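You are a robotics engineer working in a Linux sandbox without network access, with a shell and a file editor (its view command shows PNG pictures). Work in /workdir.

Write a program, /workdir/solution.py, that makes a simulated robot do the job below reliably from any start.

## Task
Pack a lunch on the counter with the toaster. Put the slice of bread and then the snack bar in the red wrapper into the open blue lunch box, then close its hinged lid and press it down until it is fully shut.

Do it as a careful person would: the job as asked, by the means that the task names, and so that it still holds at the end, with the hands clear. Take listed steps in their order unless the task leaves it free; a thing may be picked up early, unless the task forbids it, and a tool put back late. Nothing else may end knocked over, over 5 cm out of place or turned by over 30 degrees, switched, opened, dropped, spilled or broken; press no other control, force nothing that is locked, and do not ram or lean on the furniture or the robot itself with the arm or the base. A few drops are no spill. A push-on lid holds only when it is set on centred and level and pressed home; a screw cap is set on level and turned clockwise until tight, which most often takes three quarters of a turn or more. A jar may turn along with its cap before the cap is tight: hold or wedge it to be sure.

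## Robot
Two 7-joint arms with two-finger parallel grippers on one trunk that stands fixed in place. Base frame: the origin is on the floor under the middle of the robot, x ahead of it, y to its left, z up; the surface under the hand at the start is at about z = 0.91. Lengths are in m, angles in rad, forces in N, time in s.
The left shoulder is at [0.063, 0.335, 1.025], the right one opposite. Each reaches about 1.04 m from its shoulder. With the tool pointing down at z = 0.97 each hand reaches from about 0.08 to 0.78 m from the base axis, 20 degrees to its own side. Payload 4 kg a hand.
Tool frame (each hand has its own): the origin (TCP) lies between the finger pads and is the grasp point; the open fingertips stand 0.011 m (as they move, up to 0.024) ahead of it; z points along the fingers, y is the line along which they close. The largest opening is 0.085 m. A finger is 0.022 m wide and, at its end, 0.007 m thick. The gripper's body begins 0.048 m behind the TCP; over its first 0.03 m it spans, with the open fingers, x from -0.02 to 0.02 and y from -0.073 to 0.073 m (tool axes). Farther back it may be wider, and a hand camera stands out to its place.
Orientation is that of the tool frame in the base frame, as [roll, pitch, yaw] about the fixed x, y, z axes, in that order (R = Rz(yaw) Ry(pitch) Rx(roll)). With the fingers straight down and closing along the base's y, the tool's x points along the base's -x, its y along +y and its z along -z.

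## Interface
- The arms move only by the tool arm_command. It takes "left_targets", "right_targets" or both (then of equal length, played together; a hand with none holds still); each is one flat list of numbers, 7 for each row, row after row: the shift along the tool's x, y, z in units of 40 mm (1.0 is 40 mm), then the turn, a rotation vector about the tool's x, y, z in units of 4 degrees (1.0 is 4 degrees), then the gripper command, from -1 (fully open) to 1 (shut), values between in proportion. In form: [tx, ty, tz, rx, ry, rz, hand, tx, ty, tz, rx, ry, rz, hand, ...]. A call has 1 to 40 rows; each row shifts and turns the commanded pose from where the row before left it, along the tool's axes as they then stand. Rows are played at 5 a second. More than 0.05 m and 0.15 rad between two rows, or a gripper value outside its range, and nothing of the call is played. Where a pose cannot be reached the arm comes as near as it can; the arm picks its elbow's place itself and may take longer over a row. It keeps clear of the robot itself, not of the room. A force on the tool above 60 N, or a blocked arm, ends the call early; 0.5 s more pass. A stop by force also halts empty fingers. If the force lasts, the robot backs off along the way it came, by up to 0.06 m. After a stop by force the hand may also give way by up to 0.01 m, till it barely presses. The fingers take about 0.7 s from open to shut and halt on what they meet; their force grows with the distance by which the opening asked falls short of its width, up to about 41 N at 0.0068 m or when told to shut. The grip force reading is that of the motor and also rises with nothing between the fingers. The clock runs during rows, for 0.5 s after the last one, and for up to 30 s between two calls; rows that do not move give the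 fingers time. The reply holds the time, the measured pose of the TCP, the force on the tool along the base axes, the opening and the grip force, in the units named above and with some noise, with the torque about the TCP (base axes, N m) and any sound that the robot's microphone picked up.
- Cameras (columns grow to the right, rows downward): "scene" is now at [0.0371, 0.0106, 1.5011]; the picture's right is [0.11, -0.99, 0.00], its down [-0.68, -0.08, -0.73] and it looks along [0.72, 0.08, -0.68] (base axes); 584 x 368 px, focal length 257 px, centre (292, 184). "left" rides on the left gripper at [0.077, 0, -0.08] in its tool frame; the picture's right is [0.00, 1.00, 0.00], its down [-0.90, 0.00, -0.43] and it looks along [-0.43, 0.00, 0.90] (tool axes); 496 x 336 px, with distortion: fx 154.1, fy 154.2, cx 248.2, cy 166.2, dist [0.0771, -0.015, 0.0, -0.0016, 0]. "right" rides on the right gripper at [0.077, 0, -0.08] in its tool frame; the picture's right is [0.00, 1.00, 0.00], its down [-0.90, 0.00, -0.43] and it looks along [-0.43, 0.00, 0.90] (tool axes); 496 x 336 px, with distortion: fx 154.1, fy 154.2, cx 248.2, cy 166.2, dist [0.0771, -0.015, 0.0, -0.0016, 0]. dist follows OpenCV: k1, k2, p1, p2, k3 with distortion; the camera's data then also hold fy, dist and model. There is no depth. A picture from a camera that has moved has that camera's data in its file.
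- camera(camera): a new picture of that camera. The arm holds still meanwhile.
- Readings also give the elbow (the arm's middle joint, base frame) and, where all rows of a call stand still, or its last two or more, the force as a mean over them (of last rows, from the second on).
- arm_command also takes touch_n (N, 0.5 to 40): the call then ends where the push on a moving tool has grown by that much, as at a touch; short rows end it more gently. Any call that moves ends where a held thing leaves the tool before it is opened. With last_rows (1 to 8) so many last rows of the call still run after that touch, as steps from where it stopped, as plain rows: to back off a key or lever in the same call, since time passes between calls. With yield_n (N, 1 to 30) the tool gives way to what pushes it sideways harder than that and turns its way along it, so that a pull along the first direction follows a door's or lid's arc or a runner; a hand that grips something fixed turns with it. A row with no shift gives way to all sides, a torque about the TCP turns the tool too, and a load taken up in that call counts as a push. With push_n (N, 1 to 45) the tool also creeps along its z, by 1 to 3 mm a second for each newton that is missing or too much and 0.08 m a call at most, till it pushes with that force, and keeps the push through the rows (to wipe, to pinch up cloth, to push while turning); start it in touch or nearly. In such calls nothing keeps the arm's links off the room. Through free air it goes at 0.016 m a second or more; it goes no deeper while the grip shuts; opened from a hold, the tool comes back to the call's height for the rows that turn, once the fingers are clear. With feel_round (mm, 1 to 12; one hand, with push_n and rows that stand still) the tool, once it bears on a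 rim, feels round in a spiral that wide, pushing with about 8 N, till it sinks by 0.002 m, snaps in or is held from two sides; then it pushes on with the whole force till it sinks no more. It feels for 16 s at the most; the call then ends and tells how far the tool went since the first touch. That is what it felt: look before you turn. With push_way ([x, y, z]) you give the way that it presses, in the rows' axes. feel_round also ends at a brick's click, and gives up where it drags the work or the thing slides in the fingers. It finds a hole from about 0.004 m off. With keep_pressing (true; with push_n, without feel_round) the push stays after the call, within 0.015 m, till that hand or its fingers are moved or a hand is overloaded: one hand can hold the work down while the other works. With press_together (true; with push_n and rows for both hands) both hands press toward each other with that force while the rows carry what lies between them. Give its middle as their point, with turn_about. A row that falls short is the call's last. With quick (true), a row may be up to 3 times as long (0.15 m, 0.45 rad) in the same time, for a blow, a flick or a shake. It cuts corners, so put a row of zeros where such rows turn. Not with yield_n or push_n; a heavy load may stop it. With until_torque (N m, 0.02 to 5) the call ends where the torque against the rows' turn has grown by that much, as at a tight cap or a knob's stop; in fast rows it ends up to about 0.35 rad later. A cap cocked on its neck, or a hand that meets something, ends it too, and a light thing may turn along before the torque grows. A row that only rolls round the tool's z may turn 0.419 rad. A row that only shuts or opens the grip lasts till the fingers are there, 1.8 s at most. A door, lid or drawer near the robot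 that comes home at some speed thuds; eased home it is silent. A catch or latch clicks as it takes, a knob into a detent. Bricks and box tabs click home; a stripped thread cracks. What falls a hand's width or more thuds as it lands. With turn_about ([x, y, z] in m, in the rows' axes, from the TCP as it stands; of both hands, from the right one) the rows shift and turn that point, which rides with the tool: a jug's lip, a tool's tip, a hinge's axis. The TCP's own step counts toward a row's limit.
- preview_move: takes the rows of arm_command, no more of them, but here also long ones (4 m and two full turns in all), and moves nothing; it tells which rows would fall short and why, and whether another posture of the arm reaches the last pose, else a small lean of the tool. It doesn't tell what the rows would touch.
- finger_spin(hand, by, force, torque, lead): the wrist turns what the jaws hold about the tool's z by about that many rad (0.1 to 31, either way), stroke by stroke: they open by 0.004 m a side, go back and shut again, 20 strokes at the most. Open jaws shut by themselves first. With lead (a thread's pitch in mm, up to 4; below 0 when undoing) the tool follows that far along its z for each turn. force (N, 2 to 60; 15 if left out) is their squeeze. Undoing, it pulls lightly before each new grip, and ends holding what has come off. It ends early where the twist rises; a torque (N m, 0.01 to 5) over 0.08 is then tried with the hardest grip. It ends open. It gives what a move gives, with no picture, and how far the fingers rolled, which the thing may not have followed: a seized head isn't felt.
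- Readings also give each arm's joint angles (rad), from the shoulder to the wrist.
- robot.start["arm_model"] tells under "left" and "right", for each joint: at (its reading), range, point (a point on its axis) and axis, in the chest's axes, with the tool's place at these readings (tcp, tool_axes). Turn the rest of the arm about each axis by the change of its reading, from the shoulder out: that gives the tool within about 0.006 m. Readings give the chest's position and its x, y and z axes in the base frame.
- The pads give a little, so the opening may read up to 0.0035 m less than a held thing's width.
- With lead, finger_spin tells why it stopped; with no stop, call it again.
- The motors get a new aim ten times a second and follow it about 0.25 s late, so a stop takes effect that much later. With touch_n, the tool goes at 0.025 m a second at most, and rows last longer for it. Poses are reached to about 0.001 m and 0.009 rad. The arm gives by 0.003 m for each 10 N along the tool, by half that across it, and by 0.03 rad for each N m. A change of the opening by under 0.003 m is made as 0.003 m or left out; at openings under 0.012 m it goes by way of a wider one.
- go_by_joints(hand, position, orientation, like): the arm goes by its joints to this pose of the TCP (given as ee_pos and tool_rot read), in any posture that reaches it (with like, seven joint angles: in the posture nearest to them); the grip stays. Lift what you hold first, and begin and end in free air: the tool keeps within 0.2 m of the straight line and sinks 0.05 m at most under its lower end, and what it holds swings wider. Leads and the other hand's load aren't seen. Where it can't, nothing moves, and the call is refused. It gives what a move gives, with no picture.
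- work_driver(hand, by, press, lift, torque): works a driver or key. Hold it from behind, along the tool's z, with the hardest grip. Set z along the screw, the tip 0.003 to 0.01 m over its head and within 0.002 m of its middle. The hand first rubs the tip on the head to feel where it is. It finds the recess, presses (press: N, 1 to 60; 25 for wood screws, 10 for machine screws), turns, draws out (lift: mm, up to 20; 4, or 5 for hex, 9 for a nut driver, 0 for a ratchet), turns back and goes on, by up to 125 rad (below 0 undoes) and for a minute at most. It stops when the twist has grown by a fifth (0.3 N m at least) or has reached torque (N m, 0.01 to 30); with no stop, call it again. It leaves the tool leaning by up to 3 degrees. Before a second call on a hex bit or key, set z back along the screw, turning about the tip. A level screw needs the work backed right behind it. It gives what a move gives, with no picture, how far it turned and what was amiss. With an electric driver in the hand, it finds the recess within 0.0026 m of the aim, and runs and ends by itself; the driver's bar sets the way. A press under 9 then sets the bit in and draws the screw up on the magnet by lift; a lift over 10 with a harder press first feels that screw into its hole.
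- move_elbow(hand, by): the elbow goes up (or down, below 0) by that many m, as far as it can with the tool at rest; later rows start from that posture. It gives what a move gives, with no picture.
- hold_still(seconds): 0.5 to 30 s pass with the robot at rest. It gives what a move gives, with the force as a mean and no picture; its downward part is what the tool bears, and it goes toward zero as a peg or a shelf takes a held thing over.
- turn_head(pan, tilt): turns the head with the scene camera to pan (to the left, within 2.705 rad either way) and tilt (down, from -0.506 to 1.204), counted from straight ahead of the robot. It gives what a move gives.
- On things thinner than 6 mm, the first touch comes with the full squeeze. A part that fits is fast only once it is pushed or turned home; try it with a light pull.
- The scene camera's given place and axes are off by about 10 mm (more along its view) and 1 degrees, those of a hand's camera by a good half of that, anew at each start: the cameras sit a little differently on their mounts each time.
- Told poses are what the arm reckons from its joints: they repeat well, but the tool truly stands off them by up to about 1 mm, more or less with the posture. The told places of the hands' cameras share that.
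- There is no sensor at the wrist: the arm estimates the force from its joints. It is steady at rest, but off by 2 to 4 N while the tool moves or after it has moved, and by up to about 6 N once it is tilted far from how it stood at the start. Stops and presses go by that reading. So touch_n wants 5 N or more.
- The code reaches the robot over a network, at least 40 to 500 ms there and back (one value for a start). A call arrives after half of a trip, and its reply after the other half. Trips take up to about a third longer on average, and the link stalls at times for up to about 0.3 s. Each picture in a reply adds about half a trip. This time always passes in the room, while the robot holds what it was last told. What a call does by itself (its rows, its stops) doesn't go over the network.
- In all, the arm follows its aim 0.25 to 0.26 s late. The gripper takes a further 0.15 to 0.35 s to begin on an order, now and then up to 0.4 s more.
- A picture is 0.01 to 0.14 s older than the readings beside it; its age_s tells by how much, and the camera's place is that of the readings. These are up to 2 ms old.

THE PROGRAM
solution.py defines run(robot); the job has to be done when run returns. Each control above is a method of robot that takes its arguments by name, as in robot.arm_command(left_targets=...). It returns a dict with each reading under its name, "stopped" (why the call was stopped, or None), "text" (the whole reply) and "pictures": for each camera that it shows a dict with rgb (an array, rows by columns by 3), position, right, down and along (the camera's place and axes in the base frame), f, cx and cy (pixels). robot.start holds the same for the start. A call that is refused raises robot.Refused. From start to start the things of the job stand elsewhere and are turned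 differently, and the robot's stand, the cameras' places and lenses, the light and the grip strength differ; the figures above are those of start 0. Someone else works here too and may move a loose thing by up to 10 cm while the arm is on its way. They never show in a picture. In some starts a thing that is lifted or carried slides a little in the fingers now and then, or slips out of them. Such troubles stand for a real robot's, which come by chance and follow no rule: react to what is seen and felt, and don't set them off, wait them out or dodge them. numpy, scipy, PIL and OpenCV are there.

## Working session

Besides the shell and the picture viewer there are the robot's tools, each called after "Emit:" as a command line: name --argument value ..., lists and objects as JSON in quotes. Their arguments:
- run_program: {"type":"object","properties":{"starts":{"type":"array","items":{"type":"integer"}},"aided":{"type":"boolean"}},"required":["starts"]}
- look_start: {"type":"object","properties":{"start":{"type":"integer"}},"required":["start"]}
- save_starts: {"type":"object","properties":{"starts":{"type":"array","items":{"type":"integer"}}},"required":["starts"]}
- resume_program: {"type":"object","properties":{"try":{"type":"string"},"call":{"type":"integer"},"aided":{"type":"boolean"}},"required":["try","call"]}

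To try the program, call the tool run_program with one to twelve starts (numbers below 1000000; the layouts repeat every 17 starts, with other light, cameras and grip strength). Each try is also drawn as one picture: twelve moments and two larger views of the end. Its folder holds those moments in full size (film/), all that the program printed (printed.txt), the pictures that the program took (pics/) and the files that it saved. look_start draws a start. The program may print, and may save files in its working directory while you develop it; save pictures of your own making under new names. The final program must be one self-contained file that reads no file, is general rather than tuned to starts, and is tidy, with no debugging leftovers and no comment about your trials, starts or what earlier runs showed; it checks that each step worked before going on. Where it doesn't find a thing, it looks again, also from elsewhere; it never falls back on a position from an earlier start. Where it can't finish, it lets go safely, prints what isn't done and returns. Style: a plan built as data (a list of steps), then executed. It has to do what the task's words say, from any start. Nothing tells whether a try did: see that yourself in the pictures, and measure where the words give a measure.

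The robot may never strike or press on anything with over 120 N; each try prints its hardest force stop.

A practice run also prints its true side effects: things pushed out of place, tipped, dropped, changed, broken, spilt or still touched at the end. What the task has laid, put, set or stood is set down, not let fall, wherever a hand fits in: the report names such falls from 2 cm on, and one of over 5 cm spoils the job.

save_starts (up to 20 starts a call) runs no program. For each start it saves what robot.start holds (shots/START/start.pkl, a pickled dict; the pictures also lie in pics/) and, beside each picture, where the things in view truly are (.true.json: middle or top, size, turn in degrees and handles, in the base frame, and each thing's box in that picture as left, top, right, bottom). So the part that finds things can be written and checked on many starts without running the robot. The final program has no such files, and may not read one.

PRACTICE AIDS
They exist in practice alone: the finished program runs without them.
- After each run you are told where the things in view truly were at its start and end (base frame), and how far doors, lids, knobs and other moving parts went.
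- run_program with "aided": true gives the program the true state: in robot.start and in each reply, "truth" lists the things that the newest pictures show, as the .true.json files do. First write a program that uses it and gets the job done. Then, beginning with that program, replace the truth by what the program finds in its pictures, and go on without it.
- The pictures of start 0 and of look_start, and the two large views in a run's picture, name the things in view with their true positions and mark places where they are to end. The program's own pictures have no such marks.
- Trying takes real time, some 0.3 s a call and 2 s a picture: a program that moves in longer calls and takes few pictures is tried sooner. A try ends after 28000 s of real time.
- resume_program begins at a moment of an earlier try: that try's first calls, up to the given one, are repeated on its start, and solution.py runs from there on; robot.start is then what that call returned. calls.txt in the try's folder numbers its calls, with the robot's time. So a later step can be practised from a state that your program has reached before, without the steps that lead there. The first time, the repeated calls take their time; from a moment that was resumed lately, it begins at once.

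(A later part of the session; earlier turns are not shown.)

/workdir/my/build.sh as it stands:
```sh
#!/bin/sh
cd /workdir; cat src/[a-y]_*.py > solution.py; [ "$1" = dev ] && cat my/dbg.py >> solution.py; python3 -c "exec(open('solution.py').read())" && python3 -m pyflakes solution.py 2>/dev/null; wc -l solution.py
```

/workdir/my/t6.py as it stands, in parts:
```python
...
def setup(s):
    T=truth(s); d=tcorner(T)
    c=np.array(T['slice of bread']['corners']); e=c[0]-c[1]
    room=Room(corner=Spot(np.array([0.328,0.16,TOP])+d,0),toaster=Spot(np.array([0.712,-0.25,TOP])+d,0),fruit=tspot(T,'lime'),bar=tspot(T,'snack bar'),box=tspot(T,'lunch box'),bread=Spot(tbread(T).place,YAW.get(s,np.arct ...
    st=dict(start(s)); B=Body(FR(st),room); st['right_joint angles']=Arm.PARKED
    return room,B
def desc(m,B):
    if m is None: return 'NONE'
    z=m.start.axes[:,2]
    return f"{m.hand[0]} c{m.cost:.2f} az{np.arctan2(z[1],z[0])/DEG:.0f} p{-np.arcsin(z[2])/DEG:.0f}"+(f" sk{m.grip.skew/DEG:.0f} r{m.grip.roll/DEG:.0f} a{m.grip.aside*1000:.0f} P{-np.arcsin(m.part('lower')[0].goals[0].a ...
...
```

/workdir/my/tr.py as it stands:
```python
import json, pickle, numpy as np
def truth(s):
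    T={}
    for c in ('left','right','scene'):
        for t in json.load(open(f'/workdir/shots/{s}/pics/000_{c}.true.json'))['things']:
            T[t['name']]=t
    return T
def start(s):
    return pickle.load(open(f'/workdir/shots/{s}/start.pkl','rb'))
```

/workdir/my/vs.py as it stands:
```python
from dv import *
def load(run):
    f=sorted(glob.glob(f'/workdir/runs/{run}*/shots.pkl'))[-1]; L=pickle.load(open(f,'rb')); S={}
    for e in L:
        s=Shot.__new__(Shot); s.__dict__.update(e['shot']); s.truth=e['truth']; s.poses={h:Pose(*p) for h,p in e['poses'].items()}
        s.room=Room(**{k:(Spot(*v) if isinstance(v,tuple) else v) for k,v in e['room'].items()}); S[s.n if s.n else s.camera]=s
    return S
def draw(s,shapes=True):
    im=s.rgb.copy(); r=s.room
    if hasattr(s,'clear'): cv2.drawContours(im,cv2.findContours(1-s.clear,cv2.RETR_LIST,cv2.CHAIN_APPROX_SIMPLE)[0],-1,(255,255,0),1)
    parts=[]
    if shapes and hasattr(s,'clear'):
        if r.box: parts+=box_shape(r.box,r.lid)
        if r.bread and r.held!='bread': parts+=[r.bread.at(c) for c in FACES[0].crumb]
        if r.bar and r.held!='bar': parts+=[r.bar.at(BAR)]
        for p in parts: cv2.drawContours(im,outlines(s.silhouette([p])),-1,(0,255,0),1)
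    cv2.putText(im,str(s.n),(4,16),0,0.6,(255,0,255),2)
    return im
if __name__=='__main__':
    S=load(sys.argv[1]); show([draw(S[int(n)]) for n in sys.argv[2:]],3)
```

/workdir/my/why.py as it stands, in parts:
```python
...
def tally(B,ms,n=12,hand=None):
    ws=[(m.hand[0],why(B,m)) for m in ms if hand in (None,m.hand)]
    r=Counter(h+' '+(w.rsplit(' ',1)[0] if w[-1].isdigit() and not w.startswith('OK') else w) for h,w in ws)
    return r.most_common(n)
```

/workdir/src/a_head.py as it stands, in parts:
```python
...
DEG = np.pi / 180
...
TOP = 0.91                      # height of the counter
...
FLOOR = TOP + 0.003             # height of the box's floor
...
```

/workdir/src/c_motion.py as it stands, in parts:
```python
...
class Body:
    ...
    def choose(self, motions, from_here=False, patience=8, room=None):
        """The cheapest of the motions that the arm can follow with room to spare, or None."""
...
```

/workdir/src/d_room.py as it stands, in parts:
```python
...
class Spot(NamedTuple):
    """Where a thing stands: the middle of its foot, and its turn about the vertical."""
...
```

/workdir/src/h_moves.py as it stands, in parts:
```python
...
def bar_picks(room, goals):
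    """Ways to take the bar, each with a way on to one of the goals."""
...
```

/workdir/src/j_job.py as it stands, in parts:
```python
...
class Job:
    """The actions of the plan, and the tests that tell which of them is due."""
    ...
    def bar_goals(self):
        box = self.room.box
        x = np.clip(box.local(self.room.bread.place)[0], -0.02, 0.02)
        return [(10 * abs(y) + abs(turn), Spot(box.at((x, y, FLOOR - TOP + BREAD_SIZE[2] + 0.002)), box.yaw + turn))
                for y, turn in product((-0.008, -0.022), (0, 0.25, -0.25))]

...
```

View /workdir/runs/038_start215/film.png

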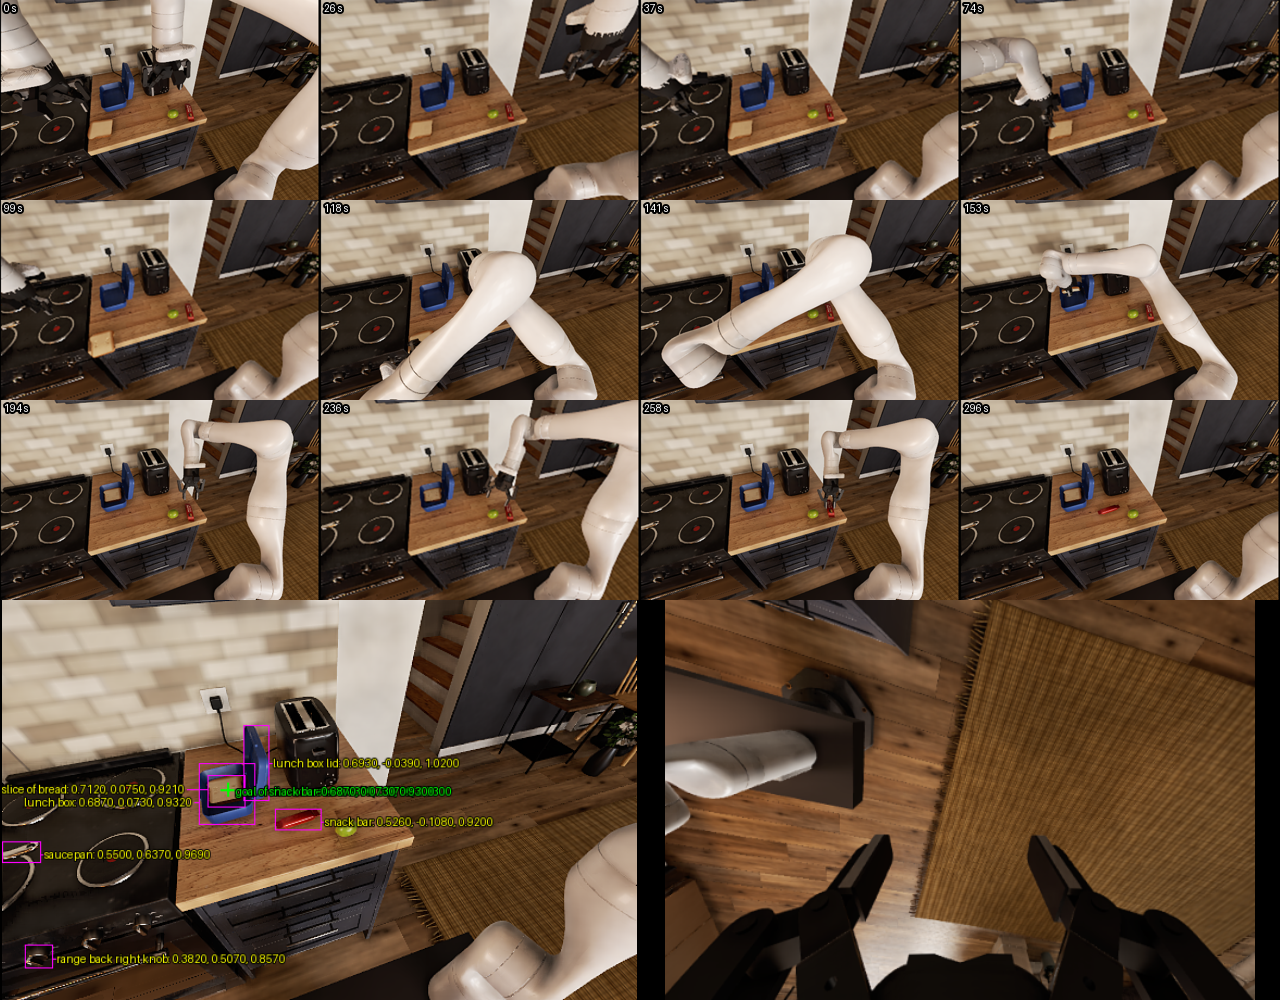

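```bash
cd /workdir && ls runs/038_start215 runs/038_start215/pics | head -100; tail -n 62 runs/038_start215/calls.txt | cut -c1-220; cat my/dbg.py; cat my/rs.py; cat my/tv.sh
```

```text
runs/038_start215:
calls.txt
film
film.png
pics
printed.txt
solution.py

runs/038_start215/pics:
000_left.json
000_left.png
000_right.json
000_right.png
000_scene.json
000_scene.png
008_right.json
008_right.png
013_right.json
013_right.png
020_scene.json
020_scene.png
029_left.json
029_left.png
034_left.json
034_left.png
039_left.json
039_left.png
043_left.json
043_left.png
044_scene.json
044_scene.png
046_left.json
046_left.png
051_left.json
051_left.png
052_scene.json
052_scene.png
066_right.json
066_right.png
067_scene.json
067_scene.png
069_right.json
069_right.png
070_scene.json
070_scene.png
084_right.json
084_right.png
085_scene.json
085_scene.png
087_right.json
087_right.png
088_scene.json
088_scene.png
090_right.json
090_right.png
091_scene.json
091_scene.png
093_right.json
093_right.png
094_scene.json
094_scene.png
101_right.json
101_right.png
112_right.json
112_right.png
113_scene.json
113_scene.png
115_right.json
115_right.png
134_scene.json
134_scene.png
137_right.json
137_right.png
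143_right.json
143_right.png
144_scene.json
144_scene.png
146_right.json
146_right.png
159_right.json
159_right.png
160_scene.json
160_scene.png
171_scene.json
171_scene.png
176_right.json
176_right.png
94 194.1 s camera
95 195.6 s arm_command
96 195.7 s camera
97 197.6 s arm_command
98 199.8 s arm_command
99 200.9 s hold_still
100 202.0 s hold_still
101 203.3 s hold_still
102 204.4 s hold_still
103 205.9 s arm_command
104 207.0 s hold_still
105 208.1 s hold_still
106 209.1 s hold_still
107 210.2 s hold_still
108 212.0 s arm_command
109 214.8 s arm_command
110 217.0 s go_by_joints
111 219.2 s go_by_joints
112 221.3 s go_by_joints
113 221.4 s camera
114 224.5 s go_by_joints
115 226.0 s arm_command
116 226.1 s camera
117 236.5 s go_by_joints
118 238.4 s go_by_joints
119 240.2 s go_by_joints
120 241.7 s arm_command
121 241.8 s camera
122 242.0 s camera
123 243.5 s arm_command
124 243.6 s camera
125 245.5 s arm_command
126 247.5 s arm_command
127 248.6 s hold_still
128 249.7 s hold_still
129 250.8 s hold_still
130 251.9 s hold_still
131 253.5 s arm_command
132 254.6 s hold_still
133 255.7 s hold_still
134 256.8 s hold_still
135 257.9 s hold_still
136 258.0 s camera
137 258.1 s camera
138 263.2 s arm_command
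139 264.3 s hold_still
140 265.4 s hold_still
141 266.4 s hold_still
142 267.5 s hold_still
143 269.4 s arm_command
144 271.9 s go_by_joints
145 273.7 s go_by_joints
146 276.0 s go_by_joints
147 276.1 s camera
148 279.1 s go_by_joints
149 281.3 s go_by_joints
150 283.7 s go_by_joints
151 284.7 s arm_command
152 284.8 s camera
153 291.7 s go_by_joints
154 294.1 s go_by_joints
155 296.4 s go_by_joints


# ---- development only
import pickle as _pk, time as _tm
_LOG=[]; _T={}; _OUT=[]
_NAMES={'box':'lunch box','bread':'slice of bread','bar':'snack bar','fruit':'lime'}
def _say(*a): _OUT.append(' '.join(str(x) for x in a))
class _Proxy:
    def __init__(s,r): s.r=r; s.start=r.start; s.Refused=r.Refused; s.clock=0; s.n=0; s.q={}; s.arms={h:Arm(r.start,h) for h in HANDS}; s.note(r.start)
    def note(s,rep):
        s.clock=rep.get('clock',s.clock)
        for t in rep.get('truth') or []:
            o=_T.get(t['name']); _T[t['name']]=t
    def __getattr__(s,k):
        def f(**kw):
            s.n+=1; t0=s.clock
            try: rep=getattr(s.r,k)(**kw)
            except s.Refused as e: _say(f'  #{s.n} REFUSED {k} {e}',np.round(s.q.get(kw.get('hand'),[]),2),np.round(kw.get('like',[]),2)); raise
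            s.note(rep)
            if k=='go_by_joints':
                q=np.array(rep[kw['hand']+'_joint angles'])
                if s.arms[kw['hand']].apart(q,np.array(kw['like']))>0.03: _say(f'  #{s.n} joints {kw["hand"][0]} {s.clock-t0:.1f}s from',np.round(s.q.get(kw['hand'],[]),2),'like',np.round(kw['like'],2),'got',np.round(q,2))
            if k=='hold_still': _OUT[-1]+=' g%.4f/%.1f'%min((rep[h+'_width'],rep[h+'_grasp_force']) for h in HANDS)
            if k!='camera': s.q={h:rep[h+'_joint angles'] for h in HANDS}
            heard=[l for l in rep['text'].split('\n') if 'heard' in l]
            if rep.get('stopped') or heard: _say(f'  #{s.n} t{s.clock:.0f} {k} stop={rep.get("stopped")} {heard}')
            if 'push_n' in kw or 'touch_n' in kw:
                h='left' if 'left_targets' in kw else 'right'
                _say(f'  #{s.n}',{a:b for a,b in kw.items() if a.endswith('_n')},np.round(rep[h+'_ee_pos'],4),np.round(rep[h+'_wrist_force'],1))
            return rep
        return f
def _wrap(cls,name,after):
    old=getattr(cls,name)
    def new(self,*a,**k):
        t=_tm.process_time(); r=old(self,*a,**k); after(self,r,_tm.process_time()-t,*a,**k); return r
    setattr(cls,name,new)
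def _shot(e,r,dt,*a,**k):
    r.n=e.robot.n; _LOG.append(dict(shot={k:v for k,v in r.__dict__.items()},truth=dict(_T),room={k:(tuple(v) if isinstance(v,Spot) else v) for k,v in e.room.__dict__.items()},poses={h:tuple(e.body.pose(h)) for h in HANDS},q={h:e.body.posture(h) for h in HANDS}))
def _err(name,sp):
    t=_T.get(_NAMES[name])
    if not t or sp is None: return np.round(sp.place,3) if sp else ''
    d=(sp.place-t['centre'])[:2]*1000
    return f"err({d[0]:.0f},{d[1]:.0f}"+(f",{wrap(sp.yaw-t['yaw']*DEG,np.pi)/DEG:.0f}d" if 'yaw' in t and name!='fruit' else f' yaw{sp.yaw/DEG:.0f}')+')'
def _match(e,m,dt,name,shots,lids):
    _say(f'    see {name} {[getattr(s,"n",0) for s in shots][-2:]} o{m.overlap:.2f} v{m.in_view:.2f} {_err(name,m.spot)}'+(f' lid{m.lid/DEG:.0f}' if len(lids)>1 and m.lid is not None else ''),f'{dt:.0f}s' if dt>3 else '')
def _insist(b,m,dt,ms,purpose,**k):
    z=m.start.axes[:,2]
    if 'look' not in purpose: _say(f'  plan {purpose}: {m.hand[0]} c{m.cost:.1f} az{np.arctan2(z[1],z[0])/DEG:.0f} p{-np.arcsin(z[2])/DEG:.0f}',np.round(m.start.place,3),np.round(m.grip,2) if isinstance(m.grip,SliceGrip) else '',f'{dt:.0f}s')
_wrap(Eyes,'shot',_shot); _wrap(Eyes,'match',_match); _wrap(Body,'insist',_insist)
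_run=run
def _act(step):
    def act(job):
        _say(f'#{job.eyes.robot.n} t{job.eyes.robot.clock:.0f} {step.what}')
        try: step.act(job)
        except Setback as e: _say('  SETBACK',e); raise
        finally:
            _say('   truth',*[f"{k}{_T[v]['centre']}{_T[v].get('yaw','')}/{_T[v].get('tilt',_T[v].get('top_z'))}".replace(' ','') for k,v in _NAMES.items() if v in _T and k!='fruit'],'lid',_T.get('lunch box lid',{}).get('now'))
    return step._replace(act=act)
PLAN[:]=[_act(s) for s in PLAN]
def run(robot):
    try: _run(_Proxy(robot))
    finally:
        open('trace.txt','w').write('\n'.join(_OUT)+'\n'); _pk.dump(_LOG,open('shots.pkl','wb'))
_oback=Body.back_off
def _back(b,h):
    p=b.pose(h); n=b.robot.n; _oback(b,h)
    if b.robot.n>n: _say(f'  #{b.robot.n} back_off {h[0]}',np.round(p.place,3),np.round(b.pose(h).place-p.place,3))
Body.back_off=_back
_osend=Body.send
def _send(b,h,poses,**o):
    r=_osend(b,h,poses,**o)
    if len(poses)==6 and poses[-1].width==BAR_GRIP: _say('    width',r[h+'_width'],r[h+'_grasp_force'])
    return r
Body.send=_send

_ofollow=Body.follow
def _follow(b,h,*legs,**o):
    for leg in legs:
        try: _ofollow(b,h,leg,**o)
        finally:
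            g=b.carrying.grip if b.carrying else None; p=b.pose(h); t=_T.get('slice of bread')
            if t and 'corners' in t and p.width<0.066 and abs(p.axes[2,0])<0.5 and abs(p.axes[2,1])>0.25 and leg.name in('lift','close','clear','carry','lower','flatten','draw'):
                c=(np.array(t['corners'])-p.place)@p.axes*1000; c=c[np.argsort(c[:,2])]
                _say(f'      {leg.name} #{b.robot.n} slice',*[np.int32(np.round(x)) for x in c],'w',b.reading[h+'_width'],b.reading[h+'_grasp_force'])
            if g is not None and b.room.held=='bar' and 'snack bar' in _T:
                _say(f'      {leg.name} #{b.robot.n} bar off',np.round(((np.array(_T['snack bar']['centre'])-p.place)@p.axes-g.place-g.axes[:,2]*0.0105)*1000),_T['snack bar']['tilt'])
Body.follow=_follow

# resume harness: python3 rs.py RUN SHOT 'code using job, body, room, P' -> solution.py
import pickle,sys
from vs import *
run_,n,code=sys.argv[1],int(sys.argv[2]),sys.argv[3]
S=load(run_); s=S[n]; r=s.room
st=pickle.load(open(f"/workdir/shots/{int(run_.split('start')[1])%17}/start.pkl",'rb'))
mounts={}
for k,x in S.items():
    if isinstance(k,int) and k>32: mounts[x.camera]=np.r_[x.told_axes.T@(x.place-x.told_place),Rotation.from_matrix(x.told_axes.T@x.axes).as_rotvec()].tolist()
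for c in HANDS: mounts.setdefault(c,[0]*6)
os.system('./build.sh dev')
src=open('/workdir/solution.py').read()
sp=lambda v: f'Spot(array({v.place.tolist()}),{float(v.yaw)})' if isinstance(v,Spot) else repr(v if not isinstance(v,np.floating) else float(v))
src+=f'''
def run(robot):
    from numpy import array
    robot.start['arm_model']={st['arm_model']!r}
    robot.start['pictures']={{'scene':robot.camera(camera='scene')['pictures']['scene']}}
    P=_Proxy(robot); job=Job(P); body,room,eyes=job.body,job.room,job.eyes
    room.__dict__.update({', '.join(f'{k}={sp(v)}' for k,v in r.__dict__.items())})
    eyes.mounts={{k:array(v) for k,v in {mounts!r}.items()}}
    def rest():
        global Job
        J=Job; Job=lambda robot: job
        _run(P); Job=J
    try:
        exec({code!r},globals(),locals())
    finally:
        open('trace.txt','w').write('\\n'.join(_OUT)+'\\n'); _pk.dump(_LOG,open('shots.pkl','wb'))
'''
open('/workdir/solution.py','w').write(src)
#!/bin/sh
# short view of traces
for f in /workdir/runs/$1/trace.txt; do echo "== $f"; python3 - $f <<'P'
import sys,re
for l in open(sys.argv[1]):
    l=l.rstrip()
    m=re.match(r'\s+see (\w+) \S+( \S+)? o([\d.]+) v([\d.]+) (err\((-?\d+),(-?\d+))?',l)
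    if m:
        o,v=float(m[3]),float(m[4])
        if m[5] and o>0.72 and max(abs(int(m[6])),abs(int(m[7])))<7: continue
        if o<0.6 and ',' in l.split(']')[0] and m[1]!='box': continue
    if l.startswith('   truth') and len(sys.argv)<3:
        if l==globals().get('last'): continue
        last=l
    if re.match(r'\s+(flatten|draw|lift) #\d+ slice',l) or 'touch_n' in l or l.startswith('    width'): continue
    print(l[:190].replace('; the commanded pose is now the measured one',''))
P
done
```

```bash
cd /workdir && cat my/vs.py | head -40; ls my; ls shots; nproc; ls -d runs/*start11 runs/*start113 runs/*start147; cat runs/038_start215/pics/176_right.json | head -c 900
```

```text
from dv import *
def load(run):
    f=sorted(glob.glob(f'/workdir/runs/{run}*/shots.pkl'))[-1]; L=pickle.load(open(f,'rb')); S={}
    for e in L:
        s=Shot.__new__(Shot); s.__dict__.update(e['shot']); s.truth=e['truth']; s.poses={h:Pose(*p) for h,p in e['poses'].items()}
        s.room=Room(**{k:(Spot(*v) if isinstance(v,tuple) else v) for k,v in e['room'].items()}); S[s.n if s.n else s.camera]=s
    return S
def draw(s,shapes=True):
    im=s.rgb.copy(); r=s.room
    if hasattr(s,'clear'): cv2.drawContours(im,cv2.findContours(1-s.clear,cv2.RETR_LIST,cv2.CHAIN_APPROX_SIMPLE)[0],-1,(255,255,0),1)
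    parts=[]
    if shapes and hasattr(s,'clear'):
        if r.box: parts+=box_shape(r.box,r.lid)
        if r.bread and r.held!='bread': parts+=[r.bread.at(c) for c in FACES[0].crumb]
        if r.bar and r.held!='bar': parts+=[r.bar.at(BAR)]
        for p in parts: cv2.drawContours(im,outlines(s.silhouette([p])),-1,(0,255,0),1)
    cv2.putText(im,str(s.n),(4,16),0,0.6,(255,0,255),2)
    return im
if __name__=='__main__':
    S=load(sys.argv[1]); show([draw(S[int(n)]) for n in sys.argv[2:]],3)
a.pkl
a.txt
b.pkl
b.txt
build.sh
c1.py
c2.py
c3.py
cam.py
clean_v1.py
dbg.py
dv.py
e1.py
e10.py
e2.py
e3.py
e4.py
e5.py
e6.py
e7.py
e8.py
e9.py
eb.py
eb2.py
eb3.py
eb_new.txt
eb_old.txt
ed.py
fA.py
fD.py
g_find.bak
grid0.png
grid1.png
k1.py
k2.py
k3.py
kin.py
last.sh
lib.py
o1.txt
o2.txt
p1.py
p2.py
p3.py
p4.py
p5.py
q1.py
q10.py
q2.py
q3.py
q4.py
q5.py
q6.py
q7.py
q8.py
q9.py
rs.py
sheet.py
surveys.pkl
t1.py
t2.py
t3.py
t4.py
t5.py
t6.py
t_core.py
tr.py
tv.sh
vs.py
why.py
x1.py
z.png
z10.py
z11.py
z12.py
z13.py
z14.py
z15.py
z16.py
z17.py
z18.py
z19.py
z20.py
z8.py
z9.py
0
1
10
11
12
13
14
15
16
2
3
4
5
6
7
8
9
2
runs/016_start113
runs/021_start11
runs/027_start11
runs/032_start147
{"position": [0.5411, -0.1015, 1.1622], "right": [0.4988, -0.8667, -0.0002], "down": [-0.8521, -0.4905, 0.1825], "along": [-0.1582, -0.0908, -0.9832], "f": 154.1, "cx": 248.2, "cy": 166.2, "fy": 154.2, "dist": [0.0771, -0.015, 0.0, -0.0016, 0], "model": "radial", "age_s": 0.02}
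```

```bash
cd /workdir/my && cat dv.py | head -40; cat why.py; cat q10.py | head -40
```

```text
import sys, pickle, glob, time, os
sys.path.insert(0,'/workdir/my')
_src='/workdir/src/'
for _f in sorted(glob.glob(_src+'[a-y]_*.py')):
    exec(compile(open(_f).read(),_f,'exec'))
np.set_printoptions(precision=4, suppress=True, linewidth=170)
def logs(pat='*'):
    return sorted(glob.glob(f'/workdir/runs/{pat}/log.pkl'))
def shots_of(f):
    L=pickle.load(open(f,'rb')); S=[]
    for e in L:
        s=Shot(e['cam'],e['pic']); s.pose=Pose(*e['poses'][e['cam']]) if e['cam']!='scene' else None; s.tag=e['tag']; s.truth=e['truth']; S.append(s)
    return S
def show(ims,cols,scale=1,f='/workdir/my/z.png'):
    ims=[cv2.cvtColor(i,cv2.COLOR_GRAY2RGB) if i.ndim==2 else i for i in ims]
    h=max(i.shape[0] for i in ims); w=max(i.shape[1] for i in ims)
    ims=[np.pad(i,((0,h-i.shape[0]),(0,w-i.shape[1]),(0,0))) for i in ims]
    while len(ims)%cols: ims.append(ims[0]*0)
    im=np.vstack([np.hstack(ims[i:i+cols]) for i in range(0,len(ims),cols)])
    if scale!=1: im=cv2.resize(im,None,fx=scale,fy=scale,interpolation=cv2.INTER_CUBIC if scale>1 else cv2.INTER_AREA)
    cv2.imwrite(f,im[...,::-1])

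def calibrated(f):
    S=shots_of(f); c=f.replace('log.pkl','mount.pkl')
    if not os.path.exists(c): pickle.dump(calibrate([s for s in S if s.tag in('start','s','parked')],(0.55,-0.1))[0],open(c,'wb'))
    M=pickle.load(open(c,'rb'))
    for s in S:
        s.correct(M[s.camera])
        if s.pose: s.blank_fingers(s.pose)
    return S
def tspot(T,n):
    return Spot(np.array([*T[n]['centre'][:2],TOP]),T[n].get('yaw',0)*DEG)
def tbread(T):
    t=T['slice of bread']; return Spot(np.array([*t['centre'][:2],TOP]),0)
def tcorner(T):
    k=T['toaster browning dial']['centre']; return np.array([k[0]-0.571,k[1]+0.28,0]).round(2)
def err(m,T,n,per=2*np.pi):
    sp=getattr(m,'spot',m)
    if sp is None: return '-'
    t=tspot(T,n); d=(sp.place-t.place)*1000
from t6 import *
def clearance(p,r,solids): return np.min([so.distance(p) for so in solids],0)-r
Arm.link_gap=lambda a,q,s:a.link_gaps(q,s).min(1)
def why(B,motion):
    room=B.room.solids(); arm=B.arms[motion.hand]
    keys=[motion.start]+[g for l in motion.legs for g in l.goals]
    sp=arm.spare_reach(np.array([p.place for p in keys]),np.array([p.axes for p in keys]))
    if sp.min()<=0:
        names=['start']+[l.name for l in motion.legs for g in l.goals]
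        return f'reach {names[sp.argmin()]} {sp.min()*1000:.0f}'
    robot=B.robot_solids(motion.hand)+[arm.foot()]
    pose=motion.start; least=(1,'')
    for leg in motion.legs or [Leg('stay',[motion.start])]:
        way=[pose]+(leg.goals if leg.roams else interpolate(pose,leg.goals,0.02)); pose=way[-1]
        places,axes=np.array([p.place for p in way]),np.array([p.axes for p in way])
        solids=(leg.solids or room)+robot
        hand=np.array([hand_balls(p.width) for p in way])
        for s in solids:
            for nm,balls in (('pad',hand[:,:PAD_BALLS]),('hand',hand[:,PAD_BALLS:]),('load',leg.load)):
                if balls is None or (nm!='hand' and s.name in leg.touches): continue
                P=places[:,None]+balls[...,:3]@axes.transpose(0,2,1)
                g=clearance(P,balls[...,3],[s])
                if nm=='load' and not leg.roams:
                    g=g+max(0,0.006-clearance(P,balls[...,3],[x for x in solids if x.name not in leg.touches])[0].min())
                i=np.unravel_index(g[1:].argmin(),g[1:].shape)[1]
                part=nm if nm!='hand' else 'link' if i<20 else 'body' if i<24 else 'cam'
                least=min(least,(g[1:].min(),f'{leg.name}:{part}~{s.name} {g[1:].min()*1000:.0f}'))
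        if least[0]<0.003: return least[1]
    motion=B.with_detours(motion,room)
    if not np.isfinite(motion.cost): return 'no detour'
    poses=[motion.start]; names=['start']
    for leg in motion.legs:
        w=interpolate(poses[-1],leg.goals,0.02); poses+=w; names+=[leg.name]*len(w)
    now=B.posture(motion.hand)
    firsts=arm.postures(motion.start,now,B.rng)
    if not len(firsts): return 'no posture'
    track,alive=[firsts],np.arange(len(firsts))
    for pose,n in zip(poses,names):
        before=track[-1][alive]; q,e=arm.solve(before,pose,3); track.append(track[-1].copy()); track[-1][alive]=q
        alive=alive[(e<0.002)&(arm.margin(q)>0.1)&(np.abs(q-before).max(1)<0.4)]
        if not len(alive): return f'joints {n}'
    track=np.array(track)[:,alive]
    solids=room+B.robot_solids(motion.hand)
    gap=arm.link_gap(track[::2].reshape(-1,7),solids).reshape(-1,len(alive)).min(0)
    if gap.max()<0.01:
        k=gap.argmax(); gs=[(arm.link_gap(track[:,k],[s]).min(),s.name) for s in solids]
        return f'arm~{min(gs)[1]} {min(gs)[0]*1000:.0f}'
    return 'OK '+least[1]
def tally(B,ms,n=12,hand=None):
    ws=[(m.hand[0],why(B,m)) for m in ms if hand in (None,m.hand)]
    r=Counter(h+' '+(w.rsplit(' ',1)[0] if w[-1].isdigit() and not w.startswith('OK') else w) for h,w in ws)
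    return r.most_common(n)
from t6 import *
rng=np.random.default_rng(int(sys.argv[1]))
for s in range(int(sys.argv[1])%2,17,2):
    room,B=setup(s); out=[]; t=time.time(); b0=room.box
    for k in range(2):
        room.box=Spot(b0.place+k*np.array([0.03,rng.uniform(-.03,.03),0]),b0.yaw)
        for lid,name,d in ((105,'bread',0.14),(3,'box',0.2)):
            room.lid=lid*DEG; used=[]
            for i in range(2):
                m=B.choose(lookouts(replace(room,**{name:None}),room.box.at(OUTLINES[name]),d,used)); out.append(desc(m,B)+(f' d{np.linalg.norm(m.start.place-room.box.place):.2f}' if m else ''))
                if m: used.append(m.start.place+m.start.axes@HAND_CAMERA)
    print(s,' | '.join(o.replace(' az',' ') for o in out),f'{time.time()-t:.0f}s',flush=True)
```

```bash
cd /workdir/my && cat t6.py; cat > r1.py <<'E'
from why import *
room,B=setup(11)
print(room)
room.box=Spot(np.array([0.687,0.073,TOP]),-177*DEG)
room.bread=Spot(np.array([0.712,0.075,FLOOR]),0.0)
room.bar=Spot(np.array([0.526,-0.108,TOP]),96*DEG)
room.fruit=Spot(np.array([0.448,-0.22,TOP]),0)
J=Job.__new__(Job); J.room=room
ms=list(bar_picks(room,J.bar_goals())); print(len(ms))
t=time.time(); m=B.choose(ms); print(m and desc(m,B),time.time()-t)
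print(tally(B,ms,30))
E
python3 r1.py
```

```text
from dv import *
from tr import truth,start
YAW={0:-13,3:0,7:146,8:-171,9:-24,11:82}
class FR:
    def __init__(s,st): s.start=st
def setup(s):
    T=truth(s); d=tcorner(T)
    c=np.array(T['slice of bread']['corners']); e=c[0]-c[1]
    room=Room(corner=Spot(np.array([0.328,0.16,TOP])+d,0),toaster=Spot(np.array([0.712,-0.25,TOP])+d,0),fruit=tspot(T,'lime'),bar=tspot(T,'snack bar'),box=tspot(T,'lunch box'),bread=Spot(tbread(T).place,YAW.get(s,np.arctan2(e[1],e[0])/DEG)*DEG))
    st=dict(start(s)); B=Body(FR(st),room); st['right_joint angles']=Arm.PARKED
    return room,B
def desc(m,B):
    if m is None: return 'NONE'
    z=m.start.axes[:,2]
    return f"{m.hand[0]} c{m.cost:.2f} az{np.arctan2(z[1],z[0])/DEG:.0f} p{-np.arcsin(z[2])/DEG:.0f}"+(f" sk{m.grip.skew/DEG:.0f} r{m.grip.roll/DEG:.0f} a{m.grip.aside*1000:.0f} P{-np.arcsin(m.part('lower')[0].goals[0].axes[2,2])/DEG:.0f}" if isinstance(m.grip,SliceGrip) else '')+(f" n{len(m.part('carry')[0].goals)}" if m.part('carry') else '')
if __name__=='__main__':
  for s in map(int,sys.argv[1:]) if len(sys.argv)>1 else range(17):
    room,B=setup(s); out=[]; t=time.time()
    for y in (-0.07,-0.12):
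        g=Spot(room.corner.at((0.0565-OVERHANG,y,0)),room.bread.yaw-wrap(room.bread.yaw,np.pi))
        out.append('drag '+desc(B.choose(edge_drags(room.bread,g,0.0025)),B)); b0=room.bread; room.bread=g
        out.append('scoop '+desc(B.choose(scoops(room,g)),B)); room.bread=b0
    t1=time.time()-t; room.bread=None
    goals=[(abs(y)*10+abs(a),Spot(room.box.at((0,y,0.017)),room.box.yaw+a)) for y in (-0.01,-0.025) for a in (0,0.25,-0.25)]
    out.append('bar '+desc(B.choose(bar_picks(room,goals)),B)); t2=time.time()-t; room.bar=None
    out.append('look '+desc(B.choose(lookouts(room,room.box.at(rounded(0.09,0.055,0.01,0.016)),0.17)),B))
    out.append('lid '+desc(B.choose(lid_pushes(room)),B)); room.lid=0.045
    out.append('press '+desc(B.choose(lid_presses(room)),B))
    print(s,' | '.join(out),f'{t1:.0f} {t2:.0f} {time.time()-t:.0f}s',flush=True)
Room(corner=Spot(place=array([0.378, 0.21 , 0.91 ]), yaw=0), toaster=Spot(place=array([ 0.762, -0.2  ,  0.91 ]), yaw=0), fruit=Spot(place=array([ 0.448, -0.22 ,  0.91 ]), yaw=-1.5707963267948966), bread=Spot(place=array([0.481, 0.15 , 0.91 ]), yaw=1.4311699866353502), bar=Spot(place=array([ 0.441, -0.313,  0.91 ]), yaw=2.8797932657906435), box=Spot(place=array([0.687, 0.073, 0.91 ]), yaw=-3.0892327760299634), box_yaw=0.0, lid=1.8325957145940461, held=None, tumbled=False)
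1008
None 0.3097975254058838
[('r reach leave', 336), ('l reach leave', 288), ('l reach start', 108), ('l lower onto:link~lid', 84), ('r lower onto:link~lid', 68), ('r lower onto:link~toaster', 43), ('r lower onto:cam~toaster', 25), ('r reach carry', 20), ('l lower onto:cam~toaster', 12), ('l lower onto:cam~lid', 12), ('r lower onto:cam~lid', 12)]
```

```bash
cd /workdir && grep -h "bar off" runs/03[0-7]_*/trace.txt | awk '{$2="";print}' | sort | uniq -c | sort -k2,2 -k1,1nr | head -70; sed -n 335,349p solution.py
```

```text
      2 carry  bar off [-2. 0. -0.] 2
      1 carry  bar off [ 0. -0. 0.] 1
      1 carry  bar off [ 0. 1. -0.] 0
      1 carry  bar off [ 1. -0. -1.] 2
      1 carry  bar off [ 1. -1. 1.] 1
      1 carry  bar off [ 1. 0. -1.] 2
      1 carry  bar off [ 1. 1. -1.] 0
      1 carry  bar off [-0. 0. -1.] 2
      1 carry  bar off [-0. 0. 1.] 0
      1 carry  bar off [-0. 1. 0.] 1
      1 carry  bar off [-1. -0. -0.] 0
      1 carry  bar off [-1. -0. -0.] 1
      1 carry  bar off [-1. -0. -1.] 1
      1 carry  bar off [-1. -0. 0.] 1
      1 carry  bar off [-1. -0. 0.] 2
      1 carry  bar off [-1. -0. 1.] 3
      1 carry  bar off [-1. -0. 1.] 4
      1 carry  bar off [-1. -1. -1.] 0
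      1 carry  bar off [-1. -1. 1.] 1
      1 carry  bar off [-1. 0. -2.] 5
      1 carry  bar off [-1. 0. 1.] 1
      1 carry  bar off [-1. 1. 0.] 1
      1 carry  bar off [-1. 1. 1.] 6
      1 carry  bar off [-2. -1. 1.] 0
      1 carry  bar off [-2. 0. 1.] 1
      1 carry  bar off [-2. 0. 2.] 1
      1 carry  bar off [0. 0. 1.] 0
      1 carry  bar off [1. 0. 1.] 1
      1 lift  bar off [ 0. -0. -0.] 0 g0.0335/16.6 g0.0335/17.0 g0.0335/17.2
      1 lift  bar off [ 0. -0. 0.] 1 g0.0336/16.9 g0.0336/16.6 g0.0336/17.2
      1 lift  bar off [ 0. -0. 1.] 1 g0.0335/5.0 g0.0335/4.9 g0.0335/4.8
      1 lift  bar off [ 0. 0. -0.] 1 g0.0333/18.4 g0.0333/18.4 g0.0333/18.1
      1 lift  bar off [ 0. 0. -1.] 0 g0.0334/20.4 g0.0334/21.0 g0.0334/20.3
      1 lift  bar off [ 1. -0. 1.] 1 g0.0337/4.8 g0.0337/5.3 g0.0337/5.0
      1 lift  bar off [-0. -0. -1.] 1 g0.0335/17.7 g0.0335/17.5 g0.0335/18.1
      1 lift  bar off [-0. -0. 0.] 0 g0.0336/16.4 g0.0336/16.9 g0.0336/17.2 g0.0336/17.1
      1 lift  bar off [-0. 0. -0.] 1 g0.0337/17.1 g0.0337/17.0 g0.0337/17.8
      1 lift  bar off [-0. 0. 0.] 0 g0.0337/18.2 g0.0337/18.0 g0.0337/17.9
      1 lift  bar off [-0. 0. 1.] 1 g0.0336/20.1 g0.0336/20.3 g0.0336/20.5
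      1 lift  bar off [-1. -0. -0.] 2 g0.0335/17.6 g0.0335/18.5 g0.0335/19.1 g0.0335/18.2
      1 lift  bar off [-1. -0. -1.] 2 g0.0336/17.8 g0.0336/17.6 g0.0336/17.8 g0.0336/17.7
      1 lift  bar off [-1. -0. 0.] 0 g0.0336/17.6 g0.0336/17.1 g0.0336/17.0
      1 lift  bar off [-1. -0. 0.] 1 g0.0335/19.6 g0.0335/20.5 g0.0335/19.9 g0.0335/19.9
      1 lift  bar off [-1. -0. 1.] 1 g0.0334/17.8 g0.0334/17.5 g0.0334/17.6 g0.0334/17.6
      1 lift  bar off [-1. 0. 0.] 0 g0.0336/16.3 g0.0336/17.2 g0.0336/16.5 g0.0336/16.7
      1 lift  bar off [-1. 0. 0.] 2 g0.0336/18.4 g0.0336/18.4 g0.0336/18.0
      1 lift  bar off [-1. 0. 1.] 1 g0.0335/20.0 g0.0335/19.8 g0.0335/19.7 g0.0335/20.3
      1 lift  bar off [-1. 0. 1.] 1 g0.0336/18.2 g0.0336/17.5 g0.0336/17.7
      1 lift  bar off [-2. -0. -1.] 0 g0.0335/17.1 g0.0335/16.7 g0.0335/17.5
      1 lift  bar off [-2. -0. -1.] 0 g0.0335/19.0 g0.0335/18.8 g0.0335/19.1
      1 lift  bar off [-2. -0. 1.] 0 g0.0335/17.8 g0.0335/17.8 g0.0335/18.3
      1 lift  bar off [-2. -0. 1.] 1 g0.0335/19.7 g0.0335/19.2 g0.0335/19.4 g0.0335/18.6
      1 lift  bar off [-2. 0. 0.] 0 g0.0337/20.5 g0.0337/19.7 g0.0337/20.0
      1 lift  bar off [-2. 0. 1.] 0 g0.0336/17.1 g0.0336/17.7 g0.0336/17.9
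      1 lift  bar off [-2. 0. 1.] 1 g0.0336/18.0 g0.0336/17.8 g0.0336/18.1 g0.0336/17.3
      1 lift  bar off [0. 0. 0.] 1 g0.0336/17.3 g0.0336/17.6 g0.0336/17.5
      1 lift  bar off [0. 0. 1.] 0 g0.0336/17.0 g0.0336/17.4 g0.0336/16.5 g0.0336/16.1
      1 lift  bar off [1. 0. 2.] 1 g0.0336/16.8 g0.0336/16.9 g0.0336/16.7
      1 lift  bar off [1. 0. 2.] 1 g0.0337/17.4 g0.0337/17.3 g0.0337/17.1
      1 lift  bar off [1. 0. 2.] 1 g0.0337/19.0 g0.0337/18.7 g0.0337/18.5 g0.0337/18.4
      1 lift  bar off [1. 1. 1.] 0 g0.0335/18.3 g0.0335/18.3 g0.0335/18.0
      2 lower  bar off [-1. 0. 1.] 0
      2 lower  bar off [-2. 0. 1.] 1
      1 lower  bar off [ 0. -0. -0.] 0
      1 lower  bar off [ 0. 0. -1.] 3
      1 lower  bar off [ 0. 1. -0.] 1
      1 lower  bar off [ 1. 0. -0.] 0
      1 lower  bar off [ 1. 0. -1.] 2
      1 lower  bar off [-0. -0. -2.] 2
      1 lower  bar off [-1. -0. -0.] 1
        aim = furthest(branch[-1], branch[-1] + (aim - branch[-1]) / max(1, np.abs(aim - branch[-1]).max() / 0.6))
        if np.abs(aim - branch[-1]).max() < 0.06:
            continue
        growing.append(branch + [aim])
        meeting = min(other, key=lambda way: np.linalg.norm(way[-1] - aim))
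        if free(aim, meeting[-1]):
            way = (growing[-1] + meeting[::-1])[::1 if attempt % 2 == 0 else -1]
            stops, i = [], 0
            while i < len(way) - 1:
                i = next(j for j in range(len(way) - 1, i, -1) if j == i + 1 or free(way[i], way[j]))
                stops.append(way[i])
            return stops
    return None
```

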